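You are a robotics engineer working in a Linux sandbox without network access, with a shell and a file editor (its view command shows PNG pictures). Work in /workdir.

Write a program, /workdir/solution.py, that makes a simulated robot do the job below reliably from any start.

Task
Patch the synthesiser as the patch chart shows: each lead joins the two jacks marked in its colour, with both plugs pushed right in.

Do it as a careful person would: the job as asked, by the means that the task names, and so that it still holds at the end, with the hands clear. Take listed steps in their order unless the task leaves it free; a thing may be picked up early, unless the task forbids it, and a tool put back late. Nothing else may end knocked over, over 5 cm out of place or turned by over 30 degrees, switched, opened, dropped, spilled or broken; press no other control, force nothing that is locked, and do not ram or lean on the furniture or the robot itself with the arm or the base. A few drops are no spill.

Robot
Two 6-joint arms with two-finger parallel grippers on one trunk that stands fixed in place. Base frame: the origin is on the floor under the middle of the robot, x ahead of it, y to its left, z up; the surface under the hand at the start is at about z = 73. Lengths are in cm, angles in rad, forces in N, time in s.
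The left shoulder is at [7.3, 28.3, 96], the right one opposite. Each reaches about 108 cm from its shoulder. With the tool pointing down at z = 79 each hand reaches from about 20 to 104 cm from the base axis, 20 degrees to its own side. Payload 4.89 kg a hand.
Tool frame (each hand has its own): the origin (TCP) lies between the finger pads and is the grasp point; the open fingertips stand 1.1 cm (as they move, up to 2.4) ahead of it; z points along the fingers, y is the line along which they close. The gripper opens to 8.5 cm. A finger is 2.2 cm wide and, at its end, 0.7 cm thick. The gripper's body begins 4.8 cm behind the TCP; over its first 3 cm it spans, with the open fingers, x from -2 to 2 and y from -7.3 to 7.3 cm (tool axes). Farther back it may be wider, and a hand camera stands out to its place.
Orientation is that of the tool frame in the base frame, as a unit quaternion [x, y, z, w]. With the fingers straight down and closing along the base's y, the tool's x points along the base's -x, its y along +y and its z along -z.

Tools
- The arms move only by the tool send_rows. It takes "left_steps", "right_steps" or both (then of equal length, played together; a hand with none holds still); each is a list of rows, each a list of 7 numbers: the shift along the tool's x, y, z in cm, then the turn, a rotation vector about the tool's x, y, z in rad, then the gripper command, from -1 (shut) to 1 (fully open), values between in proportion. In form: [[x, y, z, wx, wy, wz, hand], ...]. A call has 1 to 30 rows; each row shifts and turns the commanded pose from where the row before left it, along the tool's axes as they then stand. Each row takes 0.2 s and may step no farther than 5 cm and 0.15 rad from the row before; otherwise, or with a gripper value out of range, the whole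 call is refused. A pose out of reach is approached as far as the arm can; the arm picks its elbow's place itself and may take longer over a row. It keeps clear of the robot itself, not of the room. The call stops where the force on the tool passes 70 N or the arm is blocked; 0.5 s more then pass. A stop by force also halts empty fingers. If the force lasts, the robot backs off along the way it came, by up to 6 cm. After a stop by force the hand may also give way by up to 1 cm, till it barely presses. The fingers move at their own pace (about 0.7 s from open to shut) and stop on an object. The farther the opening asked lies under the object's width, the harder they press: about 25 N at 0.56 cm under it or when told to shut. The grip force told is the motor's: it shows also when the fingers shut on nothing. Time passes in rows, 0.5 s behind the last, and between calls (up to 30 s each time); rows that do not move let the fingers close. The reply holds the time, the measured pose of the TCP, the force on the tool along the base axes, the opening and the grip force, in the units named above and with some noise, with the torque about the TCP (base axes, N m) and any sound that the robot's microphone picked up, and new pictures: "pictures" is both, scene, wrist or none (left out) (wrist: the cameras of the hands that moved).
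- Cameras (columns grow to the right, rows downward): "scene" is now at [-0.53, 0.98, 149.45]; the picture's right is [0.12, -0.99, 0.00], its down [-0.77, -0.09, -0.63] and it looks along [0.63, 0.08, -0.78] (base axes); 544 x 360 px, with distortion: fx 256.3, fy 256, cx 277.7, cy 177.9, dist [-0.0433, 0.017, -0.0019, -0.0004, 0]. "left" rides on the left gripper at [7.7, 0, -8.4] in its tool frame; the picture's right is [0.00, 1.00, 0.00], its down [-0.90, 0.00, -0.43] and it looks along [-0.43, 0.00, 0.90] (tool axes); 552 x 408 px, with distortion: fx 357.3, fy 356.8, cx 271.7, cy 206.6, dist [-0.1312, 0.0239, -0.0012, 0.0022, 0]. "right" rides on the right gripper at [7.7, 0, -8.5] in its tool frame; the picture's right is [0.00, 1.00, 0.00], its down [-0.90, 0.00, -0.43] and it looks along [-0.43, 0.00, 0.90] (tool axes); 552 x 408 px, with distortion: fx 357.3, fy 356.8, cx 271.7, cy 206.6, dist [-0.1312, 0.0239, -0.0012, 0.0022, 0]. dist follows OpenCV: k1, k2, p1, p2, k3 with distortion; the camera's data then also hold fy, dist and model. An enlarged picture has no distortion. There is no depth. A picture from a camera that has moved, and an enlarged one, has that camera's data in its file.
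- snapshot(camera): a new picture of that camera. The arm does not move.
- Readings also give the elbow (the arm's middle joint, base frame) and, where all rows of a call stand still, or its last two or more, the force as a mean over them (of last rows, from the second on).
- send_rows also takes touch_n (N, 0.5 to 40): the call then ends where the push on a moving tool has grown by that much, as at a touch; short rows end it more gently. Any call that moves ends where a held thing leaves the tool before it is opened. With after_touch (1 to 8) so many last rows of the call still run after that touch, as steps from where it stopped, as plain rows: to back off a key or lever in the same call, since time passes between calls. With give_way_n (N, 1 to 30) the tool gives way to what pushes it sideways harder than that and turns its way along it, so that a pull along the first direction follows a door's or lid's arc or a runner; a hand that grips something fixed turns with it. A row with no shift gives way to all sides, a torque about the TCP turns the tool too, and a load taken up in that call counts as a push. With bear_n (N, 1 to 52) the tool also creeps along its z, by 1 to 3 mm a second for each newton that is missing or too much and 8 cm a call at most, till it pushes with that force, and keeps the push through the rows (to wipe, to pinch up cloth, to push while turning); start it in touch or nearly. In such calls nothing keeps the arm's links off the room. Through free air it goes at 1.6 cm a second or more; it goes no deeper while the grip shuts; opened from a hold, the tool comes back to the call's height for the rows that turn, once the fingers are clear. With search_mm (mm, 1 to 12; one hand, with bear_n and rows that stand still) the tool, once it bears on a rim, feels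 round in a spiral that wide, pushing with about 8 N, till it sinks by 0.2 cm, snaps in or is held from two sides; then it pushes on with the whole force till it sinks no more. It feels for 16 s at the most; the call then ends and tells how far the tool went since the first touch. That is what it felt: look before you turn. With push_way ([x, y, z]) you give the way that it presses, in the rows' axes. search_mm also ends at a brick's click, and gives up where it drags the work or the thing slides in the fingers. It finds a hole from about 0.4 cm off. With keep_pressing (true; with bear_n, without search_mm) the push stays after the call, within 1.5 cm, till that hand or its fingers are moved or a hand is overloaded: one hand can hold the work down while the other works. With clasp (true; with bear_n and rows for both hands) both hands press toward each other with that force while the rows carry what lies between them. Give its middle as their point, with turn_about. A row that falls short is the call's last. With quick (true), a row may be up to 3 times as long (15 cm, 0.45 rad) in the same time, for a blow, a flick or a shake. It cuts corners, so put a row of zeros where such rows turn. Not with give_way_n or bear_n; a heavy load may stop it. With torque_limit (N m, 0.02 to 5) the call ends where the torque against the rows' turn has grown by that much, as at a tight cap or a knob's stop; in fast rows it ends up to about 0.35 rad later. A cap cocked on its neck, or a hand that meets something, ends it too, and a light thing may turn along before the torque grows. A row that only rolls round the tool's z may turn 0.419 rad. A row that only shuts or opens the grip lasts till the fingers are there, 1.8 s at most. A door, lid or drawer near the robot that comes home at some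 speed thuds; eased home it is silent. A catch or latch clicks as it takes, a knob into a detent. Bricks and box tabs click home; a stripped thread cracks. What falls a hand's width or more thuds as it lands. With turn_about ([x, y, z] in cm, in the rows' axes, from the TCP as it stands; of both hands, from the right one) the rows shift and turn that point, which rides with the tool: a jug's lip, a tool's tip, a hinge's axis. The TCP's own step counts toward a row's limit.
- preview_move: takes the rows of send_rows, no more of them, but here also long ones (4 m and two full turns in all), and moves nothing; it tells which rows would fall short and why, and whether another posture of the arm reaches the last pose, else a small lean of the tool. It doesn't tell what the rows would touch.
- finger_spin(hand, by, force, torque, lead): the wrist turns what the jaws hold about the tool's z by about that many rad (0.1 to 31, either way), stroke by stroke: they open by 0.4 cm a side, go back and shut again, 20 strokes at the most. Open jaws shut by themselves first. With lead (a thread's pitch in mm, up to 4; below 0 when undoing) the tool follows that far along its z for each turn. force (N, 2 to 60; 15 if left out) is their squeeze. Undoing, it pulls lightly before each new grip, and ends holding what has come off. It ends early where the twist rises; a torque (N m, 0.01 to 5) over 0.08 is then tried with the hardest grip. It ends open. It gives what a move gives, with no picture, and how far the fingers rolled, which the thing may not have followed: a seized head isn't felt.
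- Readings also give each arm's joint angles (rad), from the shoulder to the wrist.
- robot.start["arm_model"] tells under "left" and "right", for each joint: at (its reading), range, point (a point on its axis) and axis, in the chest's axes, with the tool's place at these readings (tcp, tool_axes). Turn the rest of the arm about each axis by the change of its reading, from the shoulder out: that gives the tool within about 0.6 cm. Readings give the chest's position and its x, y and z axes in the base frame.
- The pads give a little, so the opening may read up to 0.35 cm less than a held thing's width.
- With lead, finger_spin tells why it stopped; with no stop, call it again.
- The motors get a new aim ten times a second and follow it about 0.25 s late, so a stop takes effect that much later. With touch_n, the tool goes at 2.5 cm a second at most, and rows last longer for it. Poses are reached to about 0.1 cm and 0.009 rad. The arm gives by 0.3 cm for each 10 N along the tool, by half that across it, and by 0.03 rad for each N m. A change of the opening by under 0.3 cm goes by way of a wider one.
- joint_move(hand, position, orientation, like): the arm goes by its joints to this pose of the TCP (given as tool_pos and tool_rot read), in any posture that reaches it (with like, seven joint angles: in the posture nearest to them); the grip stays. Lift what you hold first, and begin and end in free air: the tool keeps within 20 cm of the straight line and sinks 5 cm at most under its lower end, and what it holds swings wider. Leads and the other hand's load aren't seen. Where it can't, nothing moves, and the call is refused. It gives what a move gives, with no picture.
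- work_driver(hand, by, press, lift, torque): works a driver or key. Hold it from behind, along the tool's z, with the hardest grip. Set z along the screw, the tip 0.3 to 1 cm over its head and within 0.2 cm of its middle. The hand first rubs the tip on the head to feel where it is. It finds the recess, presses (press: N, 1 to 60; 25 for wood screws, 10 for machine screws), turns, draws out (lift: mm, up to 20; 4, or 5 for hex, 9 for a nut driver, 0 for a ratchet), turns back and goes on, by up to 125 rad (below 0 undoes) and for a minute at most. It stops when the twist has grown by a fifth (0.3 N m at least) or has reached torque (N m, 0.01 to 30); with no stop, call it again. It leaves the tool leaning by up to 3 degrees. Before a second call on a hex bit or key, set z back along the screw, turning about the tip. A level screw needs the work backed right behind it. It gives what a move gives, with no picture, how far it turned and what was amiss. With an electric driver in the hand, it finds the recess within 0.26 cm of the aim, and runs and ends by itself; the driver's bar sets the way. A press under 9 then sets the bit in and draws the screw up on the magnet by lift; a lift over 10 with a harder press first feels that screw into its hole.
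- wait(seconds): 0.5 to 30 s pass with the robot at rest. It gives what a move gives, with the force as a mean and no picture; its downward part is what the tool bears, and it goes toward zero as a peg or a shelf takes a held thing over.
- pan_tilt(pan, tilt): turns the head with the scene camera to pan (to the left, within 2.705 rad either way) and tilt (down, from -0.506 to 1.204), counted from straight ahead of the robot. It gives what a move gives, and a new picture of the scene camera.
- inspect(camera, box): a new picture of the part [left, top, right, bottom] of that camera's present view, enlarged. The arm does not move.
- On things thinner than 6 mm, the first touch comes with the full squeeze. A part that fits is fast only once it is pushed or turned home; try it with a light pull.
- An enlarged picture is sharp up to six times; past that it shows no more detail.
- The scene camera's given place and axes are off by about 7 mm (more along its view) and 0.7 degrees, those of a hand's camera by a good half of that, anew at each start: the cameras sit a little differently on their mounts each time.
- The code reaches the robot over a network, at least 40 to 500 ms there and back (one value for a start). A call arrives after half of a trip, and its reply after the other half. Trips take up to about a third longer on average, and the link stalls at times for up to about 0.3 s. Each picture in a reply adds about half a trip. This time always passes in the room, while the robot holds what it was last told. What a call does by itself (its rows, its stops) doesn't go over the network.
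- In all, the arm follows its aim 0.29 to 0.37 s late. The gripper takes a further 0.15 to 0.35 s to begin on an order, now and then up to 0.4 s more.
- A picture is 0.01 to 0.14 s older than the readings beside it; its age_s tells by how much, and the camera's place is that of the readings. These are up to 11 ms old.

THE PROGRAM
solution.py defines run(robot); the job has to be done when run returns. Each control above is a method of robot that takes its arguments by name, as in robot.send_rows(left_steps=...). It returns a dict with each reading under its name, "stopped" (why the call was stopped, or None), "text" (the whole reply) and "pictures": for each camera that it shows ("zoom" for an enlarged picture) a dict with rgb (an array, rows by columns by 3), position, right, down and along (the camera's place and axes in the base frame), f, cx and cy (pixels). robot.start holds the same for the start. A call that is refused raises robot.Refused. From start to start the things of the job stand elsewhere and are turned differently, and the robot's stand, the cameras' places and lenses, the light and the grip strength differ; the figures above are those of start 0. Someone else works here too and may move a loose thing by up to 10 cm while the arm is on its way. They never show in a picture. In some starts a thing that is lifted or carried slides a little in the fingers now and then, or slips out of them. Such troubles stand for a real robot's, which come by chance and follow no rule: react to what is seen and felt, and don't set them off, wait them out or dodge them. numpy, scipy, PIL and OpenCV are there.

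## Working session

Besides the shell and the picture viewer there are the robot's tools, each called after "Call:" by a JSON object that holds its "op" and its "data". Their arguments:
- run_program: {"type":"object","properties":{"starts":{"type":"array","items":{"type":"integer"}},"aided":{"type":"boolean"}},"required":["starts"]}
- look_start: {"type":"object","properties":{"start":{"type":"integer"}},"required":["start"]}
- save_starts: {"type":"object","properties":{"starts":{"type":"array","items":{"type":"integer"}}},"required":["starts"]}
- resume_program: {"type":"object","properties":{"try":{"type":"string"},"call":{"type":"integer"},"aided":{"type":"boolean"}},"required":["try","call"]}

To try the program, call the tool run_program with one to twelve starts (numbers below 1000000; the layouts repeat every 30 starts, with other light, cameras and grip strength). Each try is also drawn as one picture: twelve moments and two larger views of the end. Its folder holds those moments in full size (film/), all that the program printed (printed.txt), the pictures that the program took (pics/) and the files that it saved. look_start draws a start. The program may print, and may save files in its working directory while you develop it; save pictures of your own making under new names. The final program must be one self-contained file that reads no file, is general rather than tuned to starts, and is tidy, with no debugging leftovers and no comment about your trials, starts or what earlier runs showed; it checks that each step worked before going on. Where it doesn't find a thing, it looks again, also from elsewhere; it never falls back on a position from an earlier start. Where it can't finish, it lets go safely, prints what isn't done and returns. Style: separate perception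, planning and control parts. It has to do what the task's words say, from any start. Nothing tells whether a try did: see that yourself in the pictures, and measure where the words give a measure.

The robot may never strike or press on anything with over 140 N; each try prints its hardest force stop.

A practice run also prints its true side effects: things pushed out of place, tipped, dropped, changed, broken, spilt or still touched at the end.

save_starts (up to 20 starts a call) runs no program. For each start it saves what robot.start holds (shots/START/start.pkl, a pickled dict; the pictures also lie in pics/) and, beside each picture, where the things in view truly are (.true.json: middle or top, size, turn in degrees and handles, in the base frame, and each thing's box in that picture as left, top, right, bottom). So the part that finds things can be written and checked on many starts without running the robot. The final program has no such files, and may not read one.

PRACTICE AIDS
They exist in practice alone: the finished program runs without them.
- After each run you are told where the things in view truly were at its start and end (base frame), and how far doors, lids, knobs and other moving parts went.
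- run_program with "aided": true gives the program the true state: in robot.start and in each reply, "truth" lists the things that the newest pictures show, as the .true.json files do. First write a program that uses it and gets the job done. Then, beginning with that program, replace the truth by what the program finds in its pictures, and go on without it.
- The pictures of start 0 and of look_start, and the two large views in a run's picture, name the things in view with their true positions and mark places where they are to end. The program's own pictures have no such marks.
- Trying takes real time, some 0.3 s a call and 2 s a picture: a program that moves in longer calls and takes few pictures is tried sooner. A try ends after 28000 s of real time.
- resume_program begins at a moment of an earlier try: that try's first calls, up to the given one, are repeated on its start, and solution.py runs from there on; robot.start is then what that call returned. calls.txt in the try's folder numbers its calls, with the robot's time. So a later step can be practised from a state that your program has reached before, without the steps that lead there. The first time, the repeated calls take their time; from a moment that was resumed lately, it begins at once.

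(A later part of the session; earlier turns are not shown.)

```bash
cd /workdir && cat src/a_base.py src/g_plan.py
```

```text
"""Patch a synthesiser as its patch chart shows.

For each lead, one hand picks a plug off the table (the other raises the end of the synthesiser
if that stands on the lead). The hands then take the plugs from the hanging lead in turn, so
that each holds one upright, measure each other's plug, and push them into the marked jacks.

Lengths are in cm. The file has four parts: geometry, perception, planning and control.
"""
import dataclasses
import functools
import itertools

import cv2
import numpy as np
from scipy.ndimage import map_coordinates
from scipy.optimize import least_squares
from scipy.spatial.transform import Rotation

# ======================================================================================
# Geometry
# ======================================================================================

UP = np.array([0.0, 0.0, 1.0])
HANDS = ("left", "right")
OTHER = {"left": "right", "right": "left"}
SIDE = {"left": 1.0, "right": -1.0}          # sign of y on a hand's own side
TABLE_Z = 73.0

# The synthesiser, from the middle of its panel: to the right, to the back, up.
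JACKS = {
    "OSC PITCH": (-12.7, 0.2), "OSC RAMP": (-9.3, 0.2), "FILTER IN": (-4.5, 0.2),
    "FILTER CUTOFF": (-1.1, 0.2), "ENV GATE": (3.5, 0.2), "LFO OUT": (8.1, 0.2), "AMP IN": (12.7, 0.2),
    "OSC PULSE": (-12.7, -4.2), "FILTER OUT": (-4.5, -4.2), "ENV OUT": (3.5, -4.2),
    "LFO SYNC": (8.1, -4.2), "AMP LEVEL": (12.7, -4.2),
}
JACK_PLACES = np.array([[u, v, 0.0] for u, v in JACKS.values()])
KNOB_PLACES = np.array([[u, 4.6, 0.8] for u in (-11.0, -2.8, 3.5, 8.1, 12.7)])
PANEL_HALF = np.array([16.0, 7.5])
CASE_HALF = np.array([17.2, 7.7])
CASE_HEIGHT, CHEEK_RISE, CHEEK_MIDDLE = 5.0, 0.4, 16.6

# The chart leans back; its diagram is the panel enlarged. Its sheet, from the diagram's middle:
CHART_SCALE, CHART_SLOPE, CHART_HEIGHT = 1.22, 60.0, 16.4
CHART_SHEET = np.array([[-21.0, -18.5, -3.0], [21.3, 11.8, 0.0]])

# A plug, along its axis from the shoulder that comes to rest on the panel.
PIN_LENGTH, BARREL_LENGTH, SLEEVE_LENGTH = 1.4, 2.6, 1.0
PLUG_LENGTH = BARREL_LENGTH + SLEEVE_LENGTH
BARREL_RADIUS, SLEEVE_RADII, CABLE_RADIUS = 0.48, (0.38, 0.26), 0.19
CABLE_LENGTH, CABLE_BEND = 28.0, 3.0         # the plug's weight bends the cable over about this length

# The hand, in its tool frame.
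FINGER_REACH, FINGER_HALF_WIDTH, FINGER_THICKNESS, WIDEST_GAP = 2.4, 1.1, 0.7, 8.5
CAMERA_PLACE = np.array([7.7, 0.0, -8.45])
CAMERA_PITCH = 25.5


def unit(vector):
    vector = np.asarray(vector, float)
    return vector / np.linalg.norm(vector)


def level(vector):
    """The horizontal direction of a vector."""
    return unit([vector[0], vector[1], 0.0])


def turned(axis, degrees):
    return Rotation.from_rotvec(unit(axis) * np.radians(degrees)).as_matrix()


def turn_onto(start, goal):
    """The smallest rotation that takes one direction to another."""
    return Rotation.align_vectors([goal], [start])[0].as_matrix()


def angle_between(a, b):
    return np.degrees(np.arccos(np.clip(unit(a) @ unit(b), -1, 1)))


def tool_axes(heading, lean):
    """The fingers point down, leaning toward the heading (degrees); the camera trails behind."""
    return turned(UP, heading) @ turned([0, -1, 0], lean) @ np.diag([-1.0, 1.0, -1.0])


class Frame:
    """A place with three axes (the columns of a rotation matrix)."""

    def __init__(self, origin, axes):
        self.origin, self.axes = np.asarray(origin, float), np.asarray(axes, float)

    def at(self, local):
        return self.origin + np.asarray(local, float) @ self.axes.T

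    def local(self, points):
        return (np.asarray(points, float) - self.origin) @ self.axes

    def shifted(self, shift):
        return Frame(self.origin + shift, self.axes)

    @staticmethod
    def placing(local, point, axes):
        """The frame with these axes that has its local point at the given point."""
        return Frame(np.asarray(point, float) - axes @ local, axes)


class Synth(Frame):
    """The panel's frame. The heading (degrees) is the way from its front to its back."""

    def __init__(self, x, y, heading, z=TABLE_Z + CASE_HEIGHT):
        super().__init__([x, y, z], turned(UP, heading - 90.0))
        self.heading = heading

    def jack(self, name):
        return self.at([*JACKS[name], 0.0])

    def nudged(self, right, back, degrees):
        x, y, z = self.at([right, back, 0.0])
        return Synth(x, y, self.heading + degrees, z)


class Plug:
    """The middle of a plug's shoulder and the way its pin points."""

    def __init__(self, shoulder, axis):
        self.shoulder, self.axis = np.asarray(shoulder, float), unit(axis)

    def along(self, distance):
        return self.shoulder + distance * self.axis

    @property
    def tip(self):
        return self.along(PIN_LENGTH)

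    @property
    def middle(self):
        return self.along(-BARREL_LENGTH / 2)

    def seen_from(self, frame):
        return Plug(frame.local(self.shoulder), self.axis @ frame.axes)

    def carried_by(self, frame):
        return Plug(frame.at(self.shoulder), frame.axes @ self.axis)


def standing(point, height=0.0):
    """A plug upright over a point, with its shoulder so high."""
    return Plug(point + height * UP, -UP)


class Trouble(Exception):
    """A step did not work."""




# ======================================================================================
# Planning
# ======================================================================================

# A plug is held upright with the tool leaning by 45 degrees; these are in the tool's frame.
FORWARD, PIN_WAY = unit([-1.0, 0.0, 1.0]), unit([1.0, 0.0, 1.0])
FINGER_CORNERS = np.array([[-FINGER_HALF_WIDTH, 0.0, FINGER_REACH], [FINGER_HALF_WIDTH, 0.0, FINGER_REACH]])
UPRIGHT = Plug(FINGER_CORNERS[0] - 1.15 * FORWARD + 2.15 * PIN_WAY, PIN_WAY)
ASKEW = Plug(UPRIGHT.shoulder, FORWARD + PIN_WAY)      # stands for a plug that has turned in the fingers
PLUGGING_TURN = 10.0                 # a hand comes to a jack from this many degrees to its own side

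# Places (out from the panel's middle, back) from which a camera looks down for leads.
LOOKOUTS = ((21.0, -13.0), (25.0, 5.0), (14.0, -24.0), (40.0, -10.0))
NEAR_LIFT, FAR_LIFT = 5.5, 9.0       # how high the end by the lead, or else the other end, is raised


def plan_order(patch):
    """The leads in turn, each as its colour and its (hand, jack) pairs in turn. A hand comes from
    the front, so jacks of the back row go before the front ones near them."""
    def ends(colour):
        pairs = zip(HANDS, sorted(patch[colour], key=JACKS.get))
        return sorted(pairs, key=lambda pair: -JACKS[pair[1]][1])

    def cost(colours):
        places = [np.array(JACKS[jack]) for colour in colours for _, jack in ends(colour)]
        blocking = sum(max(6.0 - abs(later[0] - earlier[0]), 0.0)
                       for earlier, later in itertools.combinations(places, 2) if earlier[1] < later[1])
        return round(blocking, 3), [abs(places[i][0] - places[i + 1][0]) for i in range(0, len(places), 2)]

    return [(colour, ends(colour)) for colour in min(itertools.permutations(patch), key=cost)]


def inward(synth, hand, degrees):
    """The heading that is turned so far from the panel's toward the other hand's side."""
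    return synth.heading - SIDE[hand] * degrees


def on_side(synth, hand, out, back, up):
    """A point so far out from the panel's middle on a hand's side."""
    return synth.at([-SIDE[hand] * out, back, up])


def backed(pose, distance):
    """The pose drawn back along the fingers."""
    return pose.shifted(-distance * pose.axes[:, 2])


def raised(pose, z):
    return pose.shifted(max(z - pose.origin[2], 0.0) * UP)


def holding(in_hand, plug, heading):
    """The tool's pose that has a plug, held in this way, at the given place."""
    axes = tool_axes(heading, 45.0)
    return Frame.placing(in_hand.shoulder, plug.shoulder, turn_onto(axes @ in_hand.axis, plug.axis) @ axes)


def over_jack(synth, hand, in_hand, hole, height):
    """The pose that has a plug upright over a jack, with its tip so high."""
    return holding(in_hand, standing(hole, PIN_LENGTH + height), inward(synth, hand, PLUGGING_TURN))


def is_upright(in_hand):
    """Whether a plug held in this way can be pushed home, firmly and with the fingers clear."""
    proud = np.min((in_hand.shoulder - FINGER_CORNERS) @ in_hand.axis)
    depth = (FINGER_CORNERS[0] - in_hand.along(-1.8)) @ FORWARD
    return angle_between(in_hand.axis, PIN_WAY) < 18 and -0.4 < proud < 1.7 and 0.35 < depth < 2.2


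def overview_pose(synth, hand, out=LOOKOUTS[0][0], back=LOOKOUTS[0][1]):
    """High over a hand's own end of the synthesiser, seeing the leads there."""
    return Frame.placing(CAMERA_PLACE, on_side(synth, hand, out, back, 37.0), tool_axes(synth.heading, -8.0))


def aside_pose(hand):
    """Out of the head camera's way."""
    return Frame([52.0, SIDE[hand] * 46.0, 112.0], tool_axes(0.0, 0.0))


def front_pose(synth, hand):
    """Looking at the panel from the front."""
    return Frame.placing(UPRIGHT.tip, on_side(synth, hand, 10.0, -9.0, 14.0), tool_axes(inward(synth, hand, 15.0), 35.0))


def end_pose(synth, hand):
    """Looking at the panel from a hand's own end."""
    return Frame.placing(UPRIGHT.tip, on_side(synth, hand, 15.0, -5.0, 9.0), tool_axes(inward(synth, hand, 65.0), 35.0))


def waiting_pose(synth, hand):
    """Over and outside a hand's cheek, leaving the front to the other hand."""
    return Frame(on_side(synth, hand, 25.0, 5.0, 22.0), tool_axes(synth.heading, 0.0))


def route(synth, starts, goals):
    """Stages that take both hands to their goals, in front of the standing leads and over them."""
    if max(np.linalg.norm(goals[hand].origin - starts[hand].origin) for hand in HANDS) < 6.0:
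        return [goals]
    between = {}
    for hand in HANDS:
        u, v, z = synth.local(goals[hand].origin)
        between[hand] = Frame(synth.at([u, min(v, -10.5), max(z, 13.0)]), goals[hand].axes)
    return [between, goals]


def watching_pose(synth, hand, jack):
    """Seeing from the side what the other hand holds over a jack, within the lead's reach."""
    point = synth.jack(jack) + synth.axes @ [-SIDE[hand] * 11.0, -3.0, 15.0]
    return Frame.placing(UPRIGHT.tip, point, tool_axes(inward(synth, hand, 88.0), 35.0))


def checking_pose(synth, hand):
    """Looking at the patched panel from the front."""
    return Frame.placing(CAMERA_PLACE, on_side(synth, hand, 16.0, -24.0, 22.0), tool_axes(inward(synth, hand, 25.0), 25.0))


def hanging_spot(synth, hand):
    """Where loose plugs are taken: over the table beside this hand's end of the synthesiser."""
    return on_side(synth, hand, 24.0, -4.0, 12.0)


def hanging_pose(synth, hand, in_hand, spot):
    """The pose in which a hand holds one plug so that the other hangs at the spot."""
    axes = tool_axes(inward(synth, hand, 45.0), 30.0)
    way_out = -axes @ in_hand.axis
    half = np.radians(angle_between(way_out, -UP)) / 2
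    drop = CABLE_LENGTH + PLUG_LENGTH - BARREL_LENGTH / 2 - 2 * CABLE_BEND * (1 - np.cos(half))
    sleeve_end = spot + drop * UP - 2 * CABLE_BEND * np.sin(half) * level(way_out)
    return Frame.placing(in_hand.along(-PLUG_LENGTH), sleeve_end, axes)


def plan_handover(synth, hand, poses, in_hand, spot):
    """Stages in which the hands pass each other, till this one's plug is about to hang at the spot."""
    holder, axes = OTHER[hand], tool_axes(inward(synth, hand, 45.0), 30.0)
    anchor = raised(poses[holder], spot[2] + 2.0)
    plugs = poses[hand].at(in_hand[hand].middle), anchor.at(in_hand[holder].middle)
    passing = plugs[1] - SIDE[hand] * 14.0 * synth.axes[:, 0] + np.clip(plugs[0][2] - plugs[1][2], 0.0, 14.0) * UP
    release = spot + 9.0 * UP - 5.0 * level(axes[:, 2])
    return [{hand: Frame.placing(in_hand[hand].middle, passing, axes), holder: anchor},
            {hand: Frame.placing(in_hand[hand].middle, release, axes),
             holder: hanging_pose(synth, holder, in_hand[holder], spot)}]


def laying_pose(synth, hand, spot):
    """Where a hand lets go of a lead that it has lowered on to the table, from the spot backward."""
    return Frame([*(spot + 20.0 * synth.axes[:, 1])[:2], TABLE_Z + 6.0], tool_axes(synth.heading, 10.0))


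def facing(plug, heading, back, up=0.0):
    """The pose that takes a plug upright, drawn back from it and raised."""
    pose = holding(UPRIGHT, plug, heading)
    return pose.shifted(up * UP - back * pose.axes @ FORWARD)


def cheek_pose(synth, hand, lift=0.0):
    """Gripping the cheek on a hand's side, with that end raised and the other on the table."""
    grip = Frame(on_side(synth, hand, CHEEK_MIDDLE, 3.5, FINGER_REACH), tool_axes(synth.heading, 0.0))
    hinge = on_side(synth, hand, -CASE_HALF[0], 0.0, -CASE_HEIGHT)
    tilt = turned(SIDE[hand] * synth.axes[:, 1], np.degrees(lift / (CASE_HALF[0] + CHEEK_MIDDLE)))
    return Frame(hinge + tilt @ (grip.origin - hinge), tilt @ grip.axes)


def hand_balls(pose, opening):
    """Middles and radii of balls that make up a hand, from the fingertips to the wrist."""
    pad = opening / 2
    finger = [(0.7, pad + 0.35, 2.0, 0.45), (-0.7, pad + 0.35, 2.0, 0.45), (0.55, pad + 0.55, 0.4, 0.75),
              (-0.55, pad + 0.55, 0.4, 0.75), (0.0, pad + 1.0, -1.9, 1.35), (0.0, pad + 2.1, -4.2, 1.9),
              (0.0, 4.4, -6.6, 2.1)]
    balls = np.array([(x, side * y, z, radius) for x, y, z, radius in finger for side in (-1, 1)]
                     + [(0.0, 0.0, z, 4.2) for z in (-9.5, -13.0, -17.0)]
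                     + [(0.0, 0.0, -24.0, 6.0), (*CAMERA_PLACE, 2.9)])
    return pose.at(balls[:, :3]), balls[:, 3]


class Surroundings:
    """What a hand that goes down to the table has to keep clear of."""

    def __init__(self, synth, chart, patched, lifter=None, lift=0.0):
        top = CHEEK_RISE + min(lift, NEAR_LIFT)
        self.boxes = [(synth, [*-CASE_HALF, -CASE_HEIGHT], [*CASE_HALF, top]),
                      (synth, [-12.0, 3.7, 0.0], [13.6, 5.5, top + 1.2]), (chart, *CHART_SHEET)]
        if patched:
            self.boxes.append((synth, [-13.5, -5.5, 0.0], [13.5, 2.0, 13.0]))
        self.balls = None
        if lifter:
            pose = cheek_pose(synth, lifter)
            middles, radii = hand_balls(pose, 2.4)
            self.balls = np.vstack([middles, pose.at([10.0, 0.0, -24.0])]), np.r_[radii, 6.0] + 3.0

    def clearance(self, pose, opening):
        middles, radii = hand_balls(pose, opening)
        gaps = [middles[-1, 2] - radii[-1] - TABLE_Z]
        for frame, low, high in self.boxes:
            local = frame.local(middles)
            gaps.append(np.min(np.linalg.norm(local - np.clip(local, low, high), axis=1) - radii))
        if self.balls:
            distances = np.linalg.norm(middles[:, None] - self.balls[0], axis=-1)
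            gaps.append(np.min(distances - radii[:, None] - self.balls[1]))
        return min(gaps)


@dataclasses.dataclass
class Grasp:
    """A way to pick up a lying plug; the lifter, if any, then raises its end of the synthesiser."""
    hand: str
    plug: Plug
    pose: Frame
    opening: float
    lifter: str
    lift: float
    cost: float


def lying_grasp_pose(plug, heading, lean, offset):
    """The pose with the pads around the barrel and their lowest corner on what it lies on."""
    x = 0.85 * FINGER_HALF_WIDTH * lean / 45.0
    slope = np.radians(abs(lean))
    z = FINGER_REACH - (BARREL_RADIUS - (FINGER_HALF_WIDTH - abs(x)) * np.sin(slope)) / np.cos(slope)
    return Frame.placing([x, 0.0, z], plug.middle + offset * plug.axis, tool_axes(heading, lean))


def plan_grasps(plug, hand, surroundings, clutter, failures, lifter=None, lift=0.0):
    """Ways for a hand to pick up a plug without touching other things. Clutter tells how much of
    some points on the table other leads or cloth cover; failures are grasps that did not work."""
    grasps = []
    along = np.degrees(np.arctan2(plug.axis[1], plug.axis[0]))
    headings = [heading for heading in (along - 180, along, along + 180) if abs(heading) < 110]
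    for heading, lean, offset, opening in itertools.product(headings, (0, 15, 25, 35, -15, -30), (0.0, 0.6, -0.6),
                                                            (2.4, 1.7)):
        pose = lying_grasp_pose(plug, heading, lean, offset)
        clearance = surroundings.clearance(pose, opening)
        if clearance < 0.15:
            continue
        swept = Frame(plug.middle + offset * plug.axis, turned(UP, heading)).at(grid(1.3, opening / 2 + 0.9, 0.1))
        repeats = sum(1.0 / (1.0 + np.linalg.norm(pose.at(CAMERA_PLACE) - failed.pose.at(CAMERA_PLACE)))
                      for failed in failures)
        reach = np.linalg.norm(backed(pose, 24.0).origin[:2] - [7.0, SIDE[hand] * 30.0])
        cost = (8.0 * clutter(swept) - min(clearance, 1.5) + 0.012 * abs(lean) + 0.3 * abs(offset) - 0.2 * opening
                + 0.08 * max(reach - 65.0, 0.0, 32.0 - reach) + 0.25 * lift + 2.0 * repeats)
        grasps.append(Grasp(hand, plug, pose, opening, lifter, lift, cost))
    return grasps


def plan_roles(synth, plug, entries, pinned):
    """Who may pick up a plug, and who then raises the synthesiser how high: (picker, lifter, lift).
    Entries are the points where the lead is seen to go under it."""
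    u, v, _ = synth.local(plug.middle)
    own = "right" if (entries[:, 0].mean() if pinned and len(entries) else u) > 0 else "left"
    if not pinned:
        return [(own, None, 0.0)]
    roles = [(OTHER[own], own, NEAR_LIFT)] if v < 0 and abs(u) < CASE_HALF[0] + 14.0 else []
    if len(entries) and np.abs(entries[:, 0]).max() < CASE_HALF[0] - 3.0:
        roles.append((own, OTHER[own], FAR_LIFT))
    return roles


def drawing_pose(synth, grasp, flatter):
    """Where the picker has drawn the whole lead out from under the raised synthesiser."""
    u, v, _ = synth.local(grasp.plug.middle)
    return Frame(synth.at([0.35 * u, np.copysign(15.0 + flatter, v), 35.0]), grasp.pose.axes)
```

```bash
cd /workdir && cat src/m_arms.py && cat exp/trace.py exp/go.py
```

```text
# ======================================================================================
# Control: arms and cameras
# ======================================================================================

ROW_SECONDS, MOST_ROWS = 0.2, 30
SHUT = 0.0


def shares_of_way(count, eased):
    shares = np.linspace(0.0, 1.0, count + 1)
    return shares * shares * (3 - 2 * shares) if eased else shares


def rows_between(start, goal, shares):
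    """Steps, in the tool's own axes, along the straight way from one pose to another."""
    spin = Rotation.from_matrix(start.axes.T @ goal.axes).as_rotvec()
    return [[*((goal.origin - start.origin) * (after - before) @ start.axes
               @ Rotation.from_rotvec(spin * before).as_matrix()), *(spin * (after - before))]
            for before, after in zip(shares, shares[1:])]


class Arms:
    """Moves the hands and keeps their newest readings."""

    def __init__(self, robot):
        self.robot, self.readings = robot, dict(robot.start)
        self.opening = {hand: SHUT if self.readings[f"{hand}_gripper_force"] > 5 else min(self.gap(hand), WIDEST_GAP)
                        for hand in HANDS}

    def pose(self, hand):
        return Frame(self.readings[f"{hand}_tool_pos"],
                     Rotation.from_quat(self.readings[f"{hand}_tool_rot"]).as_matrix())

    def gap(self, hand):
        return self.readings[f"{hand}_finger_gap"]

    def force(self, hand):
        return np.array(self.readings[f"{hand}_force"])

    def holds(self, hand):
        return self.opening[hand] == SHUT and self.gap(hand) > 0.2

    def holds_barrel(self, hand):
        return self.holds(hand) and abs(self.gap(hand) - 2 * BARREL_RADIUS) < 0.2

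    def wait(self, seconds):
        self.readings.update(self.robot.wait(seconds=seconds))

    def set_opening(self, hand, opening):
        self.opening[hand] = opening
        self._send({hand: [[0.0] * 6]})

    def move(self, *stages, speed=22.0, eased=False, rest=0.0, touch=None):
        """Pass through the stages, each a pose for one hand or both. With touch (N) the move ends
        at a push that large, and tells whether it did; any other stop is a trouble."""
        poses = {hand: self.pose(hand) for stage in stages for hand in stage}
        rows = {hand: [] for hand in poses}
        for stage in stages:
            goals = {**poses, **stage}
            seconds = max(max(np.linalg.norm(goals[hand].origin - pose.origin) / speed,
                              Rotation.from_matrix(pose.axes.T @ goals[hand].axes).magnitude() / 0.7)
                          for hand, pose in poses.items())
            shares = shares_of_way(int(seconds * (1.5 if eased else 1.0) / ROW_SECONDS) + 1, eased)
            for hand, pose in poses.items():
                rows[hand] += rows_between(pose, goals[hand], shares)
            poses = goals
        still = [[0.0] * 6] * round(rest / ROW_SECONDS)
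        stopped = self._send({hand: steps + still for hand, steps in rows.items()},
                             **({"touch_n": touch} if touch else {}))
        if stopped and touch and "as much as was asked" in stopped:
            return True
        if stopped:
            raise Trouble(f"the move stopped: {stopped}")
        for hand, goal in poses.items():
            if np.linalg.norm(self.pose(hand).origin - goal.origin) > 2.0:
                raise Trouble(f"the {hand} hand fell short of its goal")
        return False

    def settle(self, hand, goal):
        """Take out what is left of a hand's error at its goal."""
        for _ in range(3):
            if np.linalg.norm((self.pose(hand).origin - goal.origin)[:2]) < 0.05:
                return
            self.move({hand: goal})

    def feel_for_hole(self, hand):
        """Bear down on what the hand holds and circle till it sinks."""
        self._send({hand: [[0.0] * 6] * 3}, bear_n=14.0, search_mm=4.0, push_way=(-UP @ self.pose(hand).axes).tolist())

    def _send(self, rows, **options):
        for first in range(0, max(map(len, rows.values())), MOST_ROWS):
            orders = {f"{hand}_steps": [[*map(float, step), float(2 * self.opening[hand] / WIDEST_GAP - 1)]
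                                        for step in steps[first:first + MOST_ROWS]] for hand, steps in rows.items()}
            reply = self.robot.send_rows(**orders, **options)
            self.readings.update(reply)
            if reply["stopped"]:
                return reply["stopped"]
        return None


class Eyes:
    """Takes pictures and corrects them by what is known of each camera."""

    def __init__(self, robot, arms):
        self.robot, self.arms = robot, arms
        self.mount_error = {camera: np.zeros(6) for camera in (*HANDS, "scene")}
        self.white = {camera: np.full(3, 150.0) for camera in (*HANDS, "scene")}
        self.sample = {camera: (robot.start["pictures"][camera], arms.pose(camera) if camera in HANDS else None)
                       for camera in (*HANDS, "scene")}

    def _view(self, camera, picture):
        return View(picture, self.mount_error[camera], self.white[camera])

    def corrected(self, camera, view):
        return self._view(camera, view.picture)

    def turn_head(self, pan, tilt):
        self.sample["scene"] = self.robot.pan_tilt(pan=pan, tilt=tilt)["pictures"]["scene"], None

    def look(self, camera):
        return self._view(camera, self.robot.snapshot(camera=camera)["pictures"][camera])

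    def look_closely(self, camera, points, margin=0.0):
        """An enlarged picture of the points, with a margin in cm."""
        picture, pose_then = self.sample[camera]
        view, points = self._view(camera, picture), np.asarray(points, float)
        if pose_then is not None:
            points = pose_then.at(self.arms.pose(camera).local(points))
        box = view.box_around(points, margin * view.pixels_per_cm(points.mean(0)))
        return self._view(camera, self.robot.inspect(camera=camera, box=box)["pictures"]["zoom"])
# development tracing
import pickle, time as _time, inspect as _inspect, traceback as _tb
np.set_printoptions(precision=2,suppress=True,linewidth=200)
_LOG=open('trace.txt','w'); _J={'truth':[],'n':0,'t':0}
def LOG(*a): print(f"[{_J['n']:3d} {_J['t']:6.1f}]",*a,file=_LOG,flush=True)
class _Spy:
    def __init__(s,r): s._r=r; s.start=r.start; s.Refused=r.Refused
    def __getattr__(s,n):
        f=getattr(s._r,n)
        def g(**k):
            rep=f(**k); _J['n']+=1; _J['t']=rep.get('time_s',_J['t'])
            if rep.get('pictures') and 'truth' in rep: _J['truth']=rep['truth']
            fr=[x.function for x in _inspect.stack(0)[1:7] if x.function not in('_send','w','g','move','look','look_closely','set_opening','<genexpr>','<listcomp>','wait')][:1]
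            if n=='send_rows':
                hs=[h for h in HANDS if h+'_steps' in k]
                LOG('  ',fr[0],len(k[hs[0]+'_steps']),*[f"{h[0].upper()} {rep[h+'_tool_pos']} F{rep[h+'_force']} g{rep[h+'_finger_gap']}" for h in hs],(rep['stopped'] or '').split(';')[0].replace('the force on the tool changed by as much as was asked','TOUCH'),*[l for l in rep['text'].split('\n') if l.startswith('heard') or 'since the first' in l])
                if 'short' in rep['text'] or 'reach' in rep['text']: LOG('     TEXT',rep['text'].split('\n')[-1][:300])
            else: LOG('  ',fr[0],n,k)
            return rep
        return g
def _true(colour,p):
    T=[t for t in _J['truth'] if t['name']==colour+' patch plug']
    if not T: return ''
    t=min(T,key=lambda t:np.linalg.norm(t['centre']-p.along(-1.1)))
    return f"err {p.along(-1.1)-t['centre']} tilt {angle_between(p.axis,-UP):.1f}/{t.get('tilt')}"
_fit=fit_plug
def fit_plug(views,colour,guess,*a,**k):
    p,*ag=_fit(views,colour,guess,*a,**k)
    LOG('fit',_inspect.stack(0)[1].function,len(views),colour,p.shoulder,p.axis,'moved',p.middle-guess.middle,'ag',*[f'{x:.3f}' for x in ag],_true(colour,p)); return (p,*ag)
_hole=find_hole
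def _wrap(cls,name,after=None):
    f=getattr(cls,name)
    def w(s,*a,**k):
        LOG('>',name,*[x for x in a if isinstance(x,(str,Exception))])
        r=f(s,*a,**k)
        if after: LOG('<',name,after(s,r,*a))
        return r
    setattr(cls,name,w)
def _inh(s,h):
    p=s.in_hand[h]; return f"in hand d {(p.shoulder-UPRIGHT.shoulder)@np.column_stack([FORWARD,[0,1,0],PIN_WAY])} ang {np.degrees(p.axis@np.column_stack([FORWARD,[0,1,0]]))}"
for _n in ['pick_up','lift_off','draw_out','let_hang','plug_in','push_home','pull_out','press_again','put_down','check']: _wrap(Job,_n)
_wrap(Job,'take_loose_plug',lambda s,r,c,h:_inh(s,h)+f' spot off {s.plug_of(h).middle-s.spot}')
_wrap(Job,'measure',lambda s,r,c,h,j:_inh(s,h)+f' hole {s.synth.local(r)[:2]-JACKS[j]}')
_tr=Bench._track_in
def _tr2(s,v):
    b=s.synth; r=_tr(s,v); LOG('track',r,f'{np.abs(s.synth.at(JACK_PLACES)-b.at(JACK_PLACES)).max():.2f} {s.synth.origin} {s.synth.heading:.2f}'); return r
Bench._track_in=_tr2
_print=print
def print(*a,**k):
    if 'file' not in k: LOG('!!',*a); _print(f"{_J['t']:.0f}s",*a)
    else: _print(*a,**k)
_ffh=Arms.feel_for_hole
def _ffh2(s,h): print('search',h); _ffh(s,h)
Arms.feel_for_hole=_ffh2
_wrap(Bench,'survey',lambda s,r:f'{s.synth.origin} {s.synth.heading:.2f} chart {s.synth.local(s.chart.origin)} {len(s.patch)}')
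_cg=Job.choose_grasp
def _cg2(s,c):
    r=_cg(s,c); g=r[0] if isinstance(r,tuple) else r
    LOG('grasp',c,g.hand,g.lifter,g.lift,s.synth.local(g.pose.origin),'z',g.pose.axes[:,2],g.opening,round(g.cost,2)); return r
Job.choose_grasp=_cg2
def run(robot):
    try: run_final(_Spy(robot))
    except Exception: LOG(_tb.format_exc()); print(_tb.format_exc())
    print('cpu',round(_time.process_time()),'t',_J['t'])
```

```bash
cd /workdir && cat src/p_job.py | sed -n 1,290p
```

```text
# ======================================================================================
# Control: the job
# ======================================================================================

TRAVEL_Z = 103.0                     # above the standing leads
ROUNDS, MOST_STEPS = 3, 40           # steps are counted for each lead in each round
PATIENCE = 3                         # troubles in a row after which a lead is put down
PLUG_OPENING, CHEEK_OPENING = 1.7, 2.4


class Bench:
    """Finds the synthesiser, the chart and the leads, and keeps track of them."""

    def __init__(self, robot, arms, eyes):
        self.robot, self.arms, self.eyes = robot, arms, eyes
        self.synth = self.chart = self.panel_print = self.patch = None
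        self.side_of = {}

    def survey(self):
        """Find the synthesiser, set the hands' cameras right by its jacks and read the chart."""
        scene = self._search_from_head()
        self.eyes.white["scene"] = table_colour(scene, self.synth)
        patch = self._read_from_head()
        sightings = []
        for pose_of, reach in ((overview_pose, 4.0), (front_pose, 1.5), (end_pose, 1.0)):
            self.arms.move({hand: pose_of(self.synth, hand) for hand in HANDS})
            for hand in HANDS:
                view = self.eyes.look(hand)
                if pose_of is overview_pose:
                    self.eyes.white[hand] = table_colour(view, self.synth)
                    self._note_sides(hand, self.eyes.corrected(hand, view))
                jacks = find_jacks(view, self.synth, reach)
                if len(jacks) < 5:
                    raise Trouble(f"the {hand} camera does not see the jacks")
                sightings.append((hand, view, jacks))
            self.synth, errors, miss = adjust(sightings, self.synth)
            if miss > 0.5:
                raise Trouble("the views of the jacks do not agree")
            self.eyes.mount_error.update(errors)
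        fronts = [self.eyes.corrected(hand, view) for hand, view, _ in sightings[2:4]]
        self.panel_print = PanelPrint(fronts, self.synth)
        for view in fronts:
            if patch is None:
                self.chart = find_chart(view, self.synth)
                patch = read_chart(view, self.chart)
        if patch is None:
            raise Trouble("the chart cannot be read")
        self.patch = patch

    def step_aside(self):
        self.arms.move({hand: raised(self.arms.pose(hand), TRAVEL_Z) for hand in HANDS},
                       {hand: aside_pose(hand) for hand in HANDS})

    def _search_from_head(self):
        self.step_aside()
        for pan in (None, 0.0, 0.4, -0.4):
            if pan is not None:
                self.eyes.turn_head(pan, 0.85)
            view = self.eyes.look("scene")
            synth = find_case(view)
            if synth is not None:
                self.synth = synth
                return view
        raise Trouble("the synthesiser is not in sight")

    def _read_from_head(self):
        self.chart = find_chart(self.eyes.look("scene"), self.synth)
        view = self.eyes.look_closely("scene", self.chart.at(CHART_SCALE * JACK_PLACES), 10.0)
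        self.chart = find_chart(view, self.synth)
        return read_chart(view, self.chart)

    def _note_sides(self, hand, view):
        area = self.synth.at(grid(18.0, 20.0, 0.2, -CASE_HEIGHT) + [-SIDE[hand] * 18.0, 0.0, 0.0])
        for colour, likeness in view.likeness.items():
            plan = np.multiply(*view.resample(likeness, area))
            self.side_of.setdefault(colour, {})[hand] = cv2.morphologyEx(plan, cv2.MORPH_TOPHAT, np.ones((9, 9))).sum()

    def track(self, *cameras):
        """Bring the synthesiser's place up to date by one of these cameras; tells how far it has moved."""
        before = self.synth
        if not any(self._track_in(self.eyes.look(camera)) for camera in cameras):
            raise Trouble("the synthesiser is not where it was")
        return np.abs(self.synth.at(JACK_PLACES) - before.at(JACK_PLACES)).max()

    def _track_in(self, view):
        found = self.panel_print.find(view, self.synth, 2.0) or self.panel_print.search(view, self.synth)
        self.synth = found or self.synth
        return found is not None

    def _find_again(self):
        """Search for the synthesiser afresh; the hands have to be empty."""
        z = self.synth.origin[2]
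        self._search_from_head()
        self.synth = Synth(*self.synth.origin[:2], self.synth.heading, z)
        self.stand_by()
        self.track(*HANDS)

    def stand_by(self):
        self.arms.move({hand: raised(self.arms.pose(hand), TRAVEL_Z - 4.0) for hand in HANDS},
                       {hand: overview_pose(self.synth, hand) for hand in HANDS})

    def views_of_table(self, colour):
        """Views in which a lead may lie, the likeliest first, each with the middle of what it shows."""
        hands = sorted(HANDS, key=lambda hand: -self.side_of[colour][hand])
        self.stand_by()
        first = self.eyes.look(hands[0])
        if not self._track_in(first) and not self._track_in(self.eyes.look(hands[1])):
            self._find_again()
            first = self.eyes.look(hands[0])
        for number, ((out, back), hand) in enumerate(itertools.product(LOOKOUTS, hands)):
            if number >= len(hands):
                self.arms.move({hand: overview_pose(self.synth, hand, out, back),
                                OTHER[hand]: overview_pose(self.synth, OTHER[hand], 28.0)})
            middle = np.r_[on_side(self.synth, hand, out, back + 15.0, 0.0)[:2], TABLE_Z + BARREL_RADIUS]
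            yield self.eyes.look(hand) if number else first, middle

    def doubtful(self, plugs):
        """Those of the plugs, (colour, hand, jack), that neither hand's camera shows right in."""
        self.stand_by()
        self.arms.move({hand: checking_pose(self.synth, hand) for hand in HANDS}, rest=0.4)
        for camera in HANDS:
            self.track(camera)
            plugs = [(colour, hand, jack) for colour, hand, jack in plugs if not self._shows_in(camera, colour, jack)]
        return plugs

    def _shows_in(self, camera, colour, jack):
        hole = self.synth.jack(jack)
        view = self.eyes.look_closely(camera, [hole, hole + PLUG_LENGTH * UP], 1.0)
        height = plug_height(view, colour, hole, held=False)
        return height is not None and abs(height) < 0.22


class Job:
    """Patches one lead after the other, choosing each step by what the hands hold."""

    def __init__(self, robot):
        self.robot = robot
        self.arms = Arms(robot)
        self.eyes = Eyes(robot, self.arms)
        self.bench = Bench(robot, self.arms, self.eyes)
        self.in_hand = {}                # hand: its plug, in the tool's frame
        self.seated = set()              # jacks with their plugs right in
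        self.grasp = None                # the grasp of a lead that is not off the table yet
        self.tried_grasps = []
        self.pinned = {}                 # colour: whether that lead was felt to be pinned down
        self.spot = None                 # where loose plugs hang to be taken

    @property
    def synth(self):
        return self.bench.synth

    def holders(self):
        return [hand for hand in HANDS if self.arms.holds(hand)]

    def plug_of(self, hand):
        return self.in_hand[hand].carried_by(self.arms.pose(hand))

    def attempt(self, what, step, *arguments):
        """Carry out a step; tells whether it went without trouble."""
        try:
            step(*arguments)
            return True
        except (Trouble, self.robot.Refused) as trouble:
            print(f"{what}: {trouble}")
            self.arms.wait(0.5)
            return False

    # ---- the whole job

    def run(self):
        leads = []
        if any(self.attempt("survey", self.bench.survey) for _ in range(3)):
            leads = plan_order(self.bench.patch)
        else:
            print("Not done: the synthesiser and its chart were not made out.")
        for _ in range(ROUNDS):
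            if not self.unfinished(leads):
                break
            for colour, ends in self.unfinished(leads):
                self.patch_lead(colour, ends)
            self.attempt("check", self.check, leads)
        self.attempt("clearing the hands", self.bench.step_aside)
        for colour, ends in self.unfinished(leads):
            print(f"Not done: the {colour} lead from {ends[0][1]} to {ends[1][1]}.")

    def unfinished(self, leads):
        return [(colour, ends) for colour, ends in leads if any(jack not in self.seated for _, jack in ends)]

    def check(self, leads):
        """Look at every plug that has been put in, and go to those that do not seem to be right in."""
        plugs = [(colour, hand, jack) for colour, ends in leads for hand, jack in ends if jack in self.seated]
        for colour, hand, jack in self.bench.doubtful(plugs):
            self.attempt(f"{colour} lead", self.press_again, colour, hand, jack)
            if self.holders():
                self.leave_plug(hand)

    # ---- one lead

    def patch_lead(self, colour, ends):
        """Join the jacks of ends, (hand, jack) in turn, or leave the lead after too many troubles."""
        in_a_row = 0
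        for _ in range(MOST_STEPS):
            in_a_row = 0 if self.attempt(f"{colour} lead", self.next_step, colour, ends) else in_a_row + 1
            if not self.unfinished([(colour, ends)]):
                return
            if in_a_row == 2 * PATIENCE:
                break
            if in_a_row == PATIENCE:
                self.put_down(colour, ends)
        self.put_down(colour, ends)

    def next_step(self, colour, ends):
        holders = self.holders()
        ready = [hand for hand in holders if self.arms.holds_barrel(hand) and is_upright(self.in_hand[hand])]
        done = [(hand, jack) for hand, jack in ends if jack in self.seated]
        waiting = [(hand, jack) for hand, jack in ends if jack not in self.seated]
        if all(hand in ready for hand, _ in waiting):
            self.plug_in(colour, *waiting[0])
        elif done:
            self.pull_out(colour, *done[0])
        elif not holders:
            self.pick_up(colour)
        elif self.grasp and self.grasp.lifter:
            self.draw_out(colour, self.grasp)
        elif self.grasp:
            self.lift_off(colour, self.grasp)
        elif len(holders) == 1:
            self.take_loose_plug(colour, OTHER[holders[0]])
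        else:
            self.let_hang(next(hand for hand in HANDS if hand not in ready))

    def put_down(self, colour, ends):
        """Empty the hands, laying a loose lead on the table."""
        if self.holders() and not any(jack in self.seated for _, jack in ends):
            self.attempt(f"{colour} lead", self.lower_lead)
        for hand in self.holders():
            self.attempt(f"{colour} lead", self.let_go, hand)
        self.grasp = None

    def let_go(self, hand):
        self.arms.set_opening(hand, PLUG_OPENING)
        self.arms.move({hand: backed(self.arms.pose(hand), 8.0)}, speed=10.0)

    def lower_lead(self):
        if self.grasp:
            self.arms.move({self.grasp.hand: backed(self.grasp.pose, 1.0)}, speed=8.0)
            return
        if len(self.holders()) == 2:
            self.let_hang(HANDS[0])
        holder = self.holders()[0]
        self.arms.move({holder: hanging_pose(self.synth, holder, self.in_hand[holder], self.spot),
                        OTHER[holder]: overview_pose(self.synth, OTHER[holder])})
        self.arms.move({holder: laying_pose(self.synth, holder, self.spot)}, speed=10.0)

    # ---- from the table

    def pick_up(self, colour):
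        grasp = self.choose_grasp(colour)
        hand, other = grasp.hand, OTHER[grasp.hand]
        self.arms.opening[hand] = self.arms.opening[other] = grasp.opening
        try:
            self.arms.move({hand: raised(backed(grasp.pose, 14.0), TRAVEL_Z),
                            other: (waiting_pose if grasp.lifter else overview_pose)(self.synth, other)},
                           {hand: backed(grasp.pose, 14.0)}, {hand: backed(grasp.pose, 5.0)})
            self.grasp = grasp = self.refine_grasp(colour, grasp)
        finally:
            self.tried_grasps.append(grasp)
        self.arms.opening[hand] = grasp.opening
        self.arms.move({hand: backed(grasp.pose, 3.0)}, {hand: grasp.pose.shifted(1.5 * UP)}, speed=8.0)
        self.arms.move({hand: grasp.pose.shifted(0.03 * UP)}, speed=1.3, touch=4.0)
        self.arms.set_opening(hand, SHUT)
        if not self.arms.holds_barrel(hand):
            self.let_go(hand)
            raise Trouble("the fingers missed the plug")
        self.in_hand[hand] = grasp.plug.seen_from(self.arms.pose(hand))
        self.spot = hanging_spot(self.synth, hand)

    def grasps_of(self, colour, view, plug, hand, lifter, lift):
        others = view.coloured(but=colour)
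        surroundings = Surroundings(self.synth, self.bench.chart, bool(self.seated), lifter, lift)
        return plan_grasps(plug, hand, surroundings, lambda points: view.resample(others, points)[0].mean(),
                           self.tried_grasps, lifter, lift)

    def choose_grasp(self, colour):
        for view, middle in self.bench.views_of_table(colour):
            plugs = lying_plugs(view, colour, middle, (36.0, 32.0), self.bench.chart)
            entries = entries_under(view, colour, self.synth) if plugs else []
            for pinned in [self.pinned[colour]] if colour in self.pinned else [len(entries) > 0, False]:
```

```bash
cd /workdir && cat src/p_job.py | sed -n 290,560p
```

```text
            for pinned in [self.pinned[colour]] if colour in self.pinned else [len(entries) > 0, False]:
                grasps = [grasp for plug in plugs for role in plan_roles(self.synth, plug, entries, pinned)
                          for grasp in self.grasps_of(colour, view, plug, *role)]
                if grasps:
                    return min(grasps, key=lambda grasp: grasp.cost)
        raise Trouble("no plug of it is in sight with room around it")

    def refine_grasp(self, colour, grasp):
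        """Much the same grasp, planned anew from a close view."""
        view = self.eyes.look_closely(grasp.hand, [grasp.plug.middle], 4.0)
        plug = resting_plug(view, colour, grasp.plug)
        grasps = self.grasps_of(colour, view, plug, grasp.hand, grasp.lifter, grasp.lift) if plug else []
        grasps = [new for new in grasps if Rotation.from_matrix(new.pose.axes.T @ grasp.pose.axes).magnitude() < 0.3]
        if not grasps:
            self.arms.move({grasp.hand: backed(grasp.pose, 14.0)})
            raise Trouble("there is no room around the plug" if plug else "the plug is no longer where it was seen")
        return min(grasps, key=lambda new: new.cost)

    def lift_off(self, colour, grasp):
        """Lift a lead that seems to lie free, feeling whether it does."""
        hand = grasp.hand
        self.arms.move({hand: backed(grasp.pose, 3.0)}, speed=8.0)
        hanging = hanging_pose(self.synth, hand, self.in_hand[hand], self.spot)
        over = Frame((grasp.pose.origin + hanging.origin) / 2, grasp.pose.axes)
        if self.arms.move({hand: raised(over, TABLE_Z + CABLE_LENGTH + 6.0)}, speed=2.5, touch=5.0):
            self.pinned[colour] = True
            self.put_down(colour, [])
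            raise Trouble("the lead is held fast")
        self.lifted(colour)

    def lifted(self, colour):
        self.pinned[colour], self.grasp = False, None
        self.tried_grasps.clear()

    def draw_out(self, colour, grasp):
        """Raise the end of the synthesiser, draw the lead out from under it and set it down."""
        hand, lifter = grasp.hand, grasp.lifter
        if self.arms.pose(hand).origin[2] < grasp.pose.origin[2] + 0.3:
            self.arms.move({hand: backed(grasp.pose, 0.4)})
        self.grip_cheek(lifter)
        try:
            self.arms.move(*[{lifter: cheek_pose(self.synth, lifter, share * grasp.lift)} for share in (0.5, 1.0)],
                           speed=2.5)
            for extra in (0.0, 2.5):
                if extra:
                    self.arms.move({hand: self.arms.pose(hand).shifted(-4.0 * UP)}, speed=8.0)
                    self.arms.move({lifter: cheek_pose(self.synth, lifter, grasp.lift + extra)}, speed=2.5)
                if not self.arms.move({hand: drawing_pose(self.synth, grasp, 2.5 * extra)}, speed=2.5, touch=6.0):
                    self.lifted(colour)
                    return
            self.arms.move({hand: self.arms.pose(hand).shifted(-6.0 * UP)}, speed=8.0)
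            raise Trouble("the lead is caught")
        finally:
            self.set_down(lifter, grasp.lift)

    def grip_cheek(self, hand):
        self.arms.opening[hand] = CHEEK_OPENING
        self.arms.move({hand: raised(cheek_pose(self.synth, hand), TRAVEL_Z - 6.0)},
                       {hand: cheek_pose(self.synth, hand).shifted(7.0 * UP)})
        self.bench.track(hand)
        grip = cheek_pose(self.synth, hand)
        self.arms.move({hand: grip.shifted(0.9 * UP)}, speed=10.0)
        self.arms.settle(hand, grip.shifted(0.9 * UP))
        self.arms.move({hand: grip.shifted(-0.15 * UP)}, speed=1.0, touch=4.0)
        self.arms.set_opening(hand, SHUT)
        if abs(self.arms.gap(hand) - 2 * (CASE_HALF[0] - CHEEK_MIDDLE)) > 0.25:
            self.leave_cheek(hand)
            raise Trouble("the fingers missed the cheek of the synthesiser")

    def set_down(self, hand, lift):
        try:
            if self.arms.holds(hand):
                self.arms.move(*[{hand: cheek_pose(self.synth, hand, height)} for height in (lift / 2, 0.8)], speed=2.5)
                self.arms.move({hand: cheek_pose(self.synth, hand).shifted(-0.2 * UP)}, speed=1.0)
        finally:
            self.leave_cheek(hand)

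    def leave_cheek(self, hand):
        self.arms.set_opening(hand, CHEEK_OPENING)
        self.arms.move({hand: self.arms.pose(hand).shifted(8.0 * UP)}, {hand: waiting_pose(self.synth, hand)})

    # ---- from hand to hand

    def take_loose_plug(self, colour, hand):
        """Hang the lead from the other hand and take its lower plug upright."""
        holder = OTHER[hand]
        hanging = hanging_pose(self.synth, holder, self.in_hand[holder], self.spot)
        if np.linalg.norm(hanging.origin - self.arms.pose(holder).origin) > 2.0:
            self.arms.move({holder: raised(self.arms.pose(holder), hanging.origin[2])}, {holder: hanging},
                           speed=20.0, eased=True)
        self.arms.opening[hand] = 6.0
        plug = self.find_loose_plug(colour, hand)
        aslant, plug = self.watch_till_still(colour, hand, plug)
        heading = inward(self.synth, hand, 45.0)
        self.arms.move({hand: facing(standing(plug.middle, -BARREL_LENGTH / 2), heading, 6.0)})
        ahead, seen = self.watch_till_still(colour, hand, plug, once=True)
        middle = crossing_point(aslant.camera.origin, plug.middle, ahead.camera.origin, seen.middle)
        guess = Plug(middle + seen.shoulder - seen.middle, seen.axis)
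        plug, *agreements = fit_plug([aslant, ahead], colour, guess, 1.0, 0.5)
        if min(agreements) < 0.9 or angle_between(plug.axis, -UP) > 55:
            raise Trouble("the views of the hanging plug do not agree")
        self.arms.move({hand: facing(plug, heading, 3.0)}, {hand: facing(plug, heading, 0.0)}, speed=8.0)
        self.arms.settle(hand, facing(plug, heading, 0.0))
        self.arms.set_opening(hand, SHUT)
        if not self.arms.holds_barrel(hand):
            self.arms.set_opening(hand, 6.0)
            self.arms.move({hand: facing(plug, heading, 8.0)})
            raise Trouble("the fingers missed the hanging plug")
        self.in_hand[hand] = plug.seen_from(self.arms.pose(hand))

    def find_loose_plug(self, colour, hand):
        for degrees, back, up in ((18.0, 11.0, 0.0), (45.0, 13.0, 7.0)):
            expected = standing(self.spot, up - BARREL_LENGTH / 2)
            self.arms.move({hand: facing(expected, inward(self.synth, hand, degrees), back, 4.0)}, rest=0.6)
            plug = hanging_plug(self.eyes.look(hand), colour, expected.middle, 10.0)
            if plug is not None:
                return plug
        raise Trouble("the hanging plug is not in sight")

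    def watch_till_still(self, colour, hand, plug, once=False):
        """A close view of a hanging plug that has stopped swinging, and the plug as it shows it."""
        for look in range(8):
            view = self.eyes.look_closely(hand, [plug.middle], 4.0)
            seen = hanging_plug(view, colour, plug.middle, 2.5)
            if seen is None:
                raise Trouble("the hanging plug is out of sight")
            seen, _ = fit_plug([view], colour, seen, 1.0, 0.3)
            swing = np.linalg.norm(view.pixel(seen.middle) - view.pixel(plug.middle)) / view.pixels_per_cm(seen.middle)
            plug = seen
            if once or (look and swing < 0.15):
                break
            self.arms.wait(0.7)
        return view, plug

    def let_hang(self, hand):
        """While the other hand holds the lead up, let go of a plug that is not held upright."""
        holder = OTHER[hand]
        stages = plan_handover(self.synth, hand, {side: self.arms.pose(side) for side in HANDS}, self.in_hand, self.spot)
        self.arms.move(*stages, speed=14.0)
        if not self.arms.holds(holder):
            raise Trouble("the plug has slipped out of the fingers")
        self.arms.set_opening(hand, 6.0)
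        release = self.arms.pose(hand)
        self.arms.move({hand: release.shifted(-7.0 * level(release.axes[:, 2]))})

    # ---- into the jacks

    def go_before(self, hand, jack, in_hand):
        """Bring a hand, with what it holds, before a jack, and the other to where it sees it."""
        def goals():
            return {hand: backed(over_jack(self.synth, hand, in_hand, self.synth.jack(jack), 2.0), 7.5),
                    OTHER[hand]: watching_pose(self.synth, OTHER[hand], jack)}

        self.arms.move(*route(self.synth, {side: self.arms.pose(side) for side in HANDS}, goals()), speed=18.0)
        if self.bench.track(hand, OTHER[hand], "scene") > 0.8:
            self.arms.move(*route(self.synth, {side: self.arms.pose(side) for side in HANDS}, goals()), speed=18.0)

    def plug_in(self, colour, hand, jack):
        self.go_before(hand, jack, self.in_hand[hand])
        self.arms.move({hand: over_jack(self.synth, hand, self.in_hand[hand], self.synth.jack(jack), 2.0)},
                       speed=10.0, rest=0.4)
        try:
            hole = self.measure(colour, hand, jack)
            self.enter(colour, hand, hole)
            self.push_home(colour, hand, hole)
        except Trouble:
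            self.arms.move({hand: self.arms.pose(hand).shifted(2.0 * UP)}, speed=3.0)
            self.arms.move({hand: backed(self.arms.pose(hand), 7.0)}, speed=10.0)
            raise
        self.seated.add(jack)
        self.leave_plug(hand)

    def measure(self, colour, hand, jack):
        """See from two sides how a hand holds its plug over a jack; gives the jack's middle."""
        if self.bench.track(hand, OTHER[hand]) > 0.6:
            raise Trouble("the synthesiser has moved")
        guess, pose = self.plug_of(hand), self.arms.pose(hand)
        own = self.eyes.look_closely(hand, [self.synth.jack(jack), guess.along(-PLUG_LENGTH)], 1.0)
        side = self.eyes.look_closely(OTHER[hand], [guess.tip, guess.along(-PLUG_LENGTH)], 1.5)
        plug = held_plug(own, side, colour, guess, pose) if self.arms.holds_barrel(hand) else None
        self.in_hand[hand] = plug.seen_from(pose) if plug else ASKEW
        if not is_upright(self.in_hand[hand]):
            raise Trouble("the plug has slid in the fingers")
        hole = find_hole(own, self.synth, JACKS[jack])
        return self.synth.jack(jack) if hole is None else hole

    def enter(self, colour, hand, hole):
        """Set the pin into the mouth of the jack."""
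        def over(height):
            return over_jack(self.synth, hand, self.in_hand[hand], hole, height)

        self.arms.move({hand: over(1.0)}, {hand: over(0.35)}, speed=3.0)
        self.arms.settle(hand, over(0.35))
        self.arms.move({hand: over(-0.5)}, speed=1.0, touch=5.0)
        if self.plug_of(hand).tip[2] > hole[2] - 0.3:
            self.arms.feel_for_hole(hand)
            if self.plug_of(hand).tip[2] > hole[2] - 0.3 or not self.arms.holds(hand):
                raise Trouble("the pin does not enter the jack")

    def height_in(self, colour, hand, hole):
        view = self.eyes.look_closely(hand, [hole, hole + PLUG_LENGTH * UP], 1.0)
        return plug_height(view, colour, hole, held=True)

    def push_home(self, colour, hand, hole):
        """Push a plug whose pin is in the jack till it is seen to sit on the panel."""
        for _ in range(3):
            pose = self.arms.pose(hand)
            room = min(pose.at(FINGER_CORNERS)[:, 2].min(), self.plug_of(hand).shoulder[2]) - hole[2]
            self.arms.move({hand: pose.shifted(-(room + 0.33) * UP)}, speed=1.5, rest=0.6)
            height = self.height_in(colour, hand, hole)
            if height is None or height > PIN_LENGTH - 0.3:
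                raise Trouble("the pin is not in the jack")
            if height < 0.12:
                return
            self.arms.set_opening(hand, PLUG_OPENING)
            self.grip_standing(hand, hole, height)
        raise Trouble("the plug does not go right in")

    def grip_standing(self, hand, hole, height):
        pose = over_jack(self.synth, hand, UPRIGHT, hole, height - PIN_LENGTH)
        self.arms.move({hand: pose}, speed=4.0)
        self.arms.settle(hand, pose)
        self.arms.set_opening(hand, SHUT)
        self.in_hand[hand] = standing(hole, height).seen_from(self.arms.pose(hand))

    def leave_plug(self, hand):
        self.arms.set_opening(hand, PLUG_OPENING)
        pose = self.arms.pose(hand)
        clear = pose.shifted(1.8 * UP - 4.0 * level(-pose.axes[:, 0]))
        self.arms.move({hand: clear}, {hand: backed(clear, 8.0)}, speed=10.0)

    def take_hold_in(self, colour, hand, jack):
        """Grip the plug in a jack; gives how far it stands out of it."""
        self.arms.opening[hand] = PLUG_OPENING
        self.go_before(hand, jack, UPRIGHT)
        hole = self.synth.jack(jack)
        before = facing(standing(hole), inward(self.synth, hand, PLUGGING_TURN), 4.0, 1.8)
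        self.arms.move({hand: before}, speed=10.0, rest=0.4)
        height = self.height_in(colour, hand, hole)
        if height is None:
            self.seated.discard(jack)
            self.arms.move({hand: backed(before, 8.0)})
            raise Trouble(f"no plug of it is in {jack}")
        self.grip_standing(hand, hole, height)
        if not self.arms.holds_barrel(hand):
            self.leave_plug(hand)
            raise Trouble(f"the fingers missed the plug in {jack}")
        return height

    def press_again(self, colour, hand, jack):
        self.take_hold_in(colour, hand, jack)
        self.seated.discard(jack)
        self.push_home(colour, hand, self.synth.jack(jack))
        self.seated.add(jack)

    def pull_out(self, colour, hand, jack):
        """Unplug a lead whose other plug has got away, to hang it up and start afresh."""
        self.take_hold_in(colour, hand, jack)
        self.seated.discard(jack)
        self.spot = hanging_spot(self.synth, hand)
        self.arms.move({hand: self.arms.pose(hand).shifted(2.5 * UP)}, speed=1.5)
        self.arms.move({hand: backed(self.arms.pose(hand), 8.0)}, speed=8.0)
        if not self.arms.holds(OTHER[hand]):
            self.arms.move({OTHER[hand]: overview_pose(self.synth, OTHER[hand])})
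            self.arms.move({hand: raised(self.arms.pose(hand), self.synth.origin[2] + CABLE_LENGTH + 8.0)},
                           speed=2.5, touch=5.0)


def run(robot):
    Job(robot).run()
```

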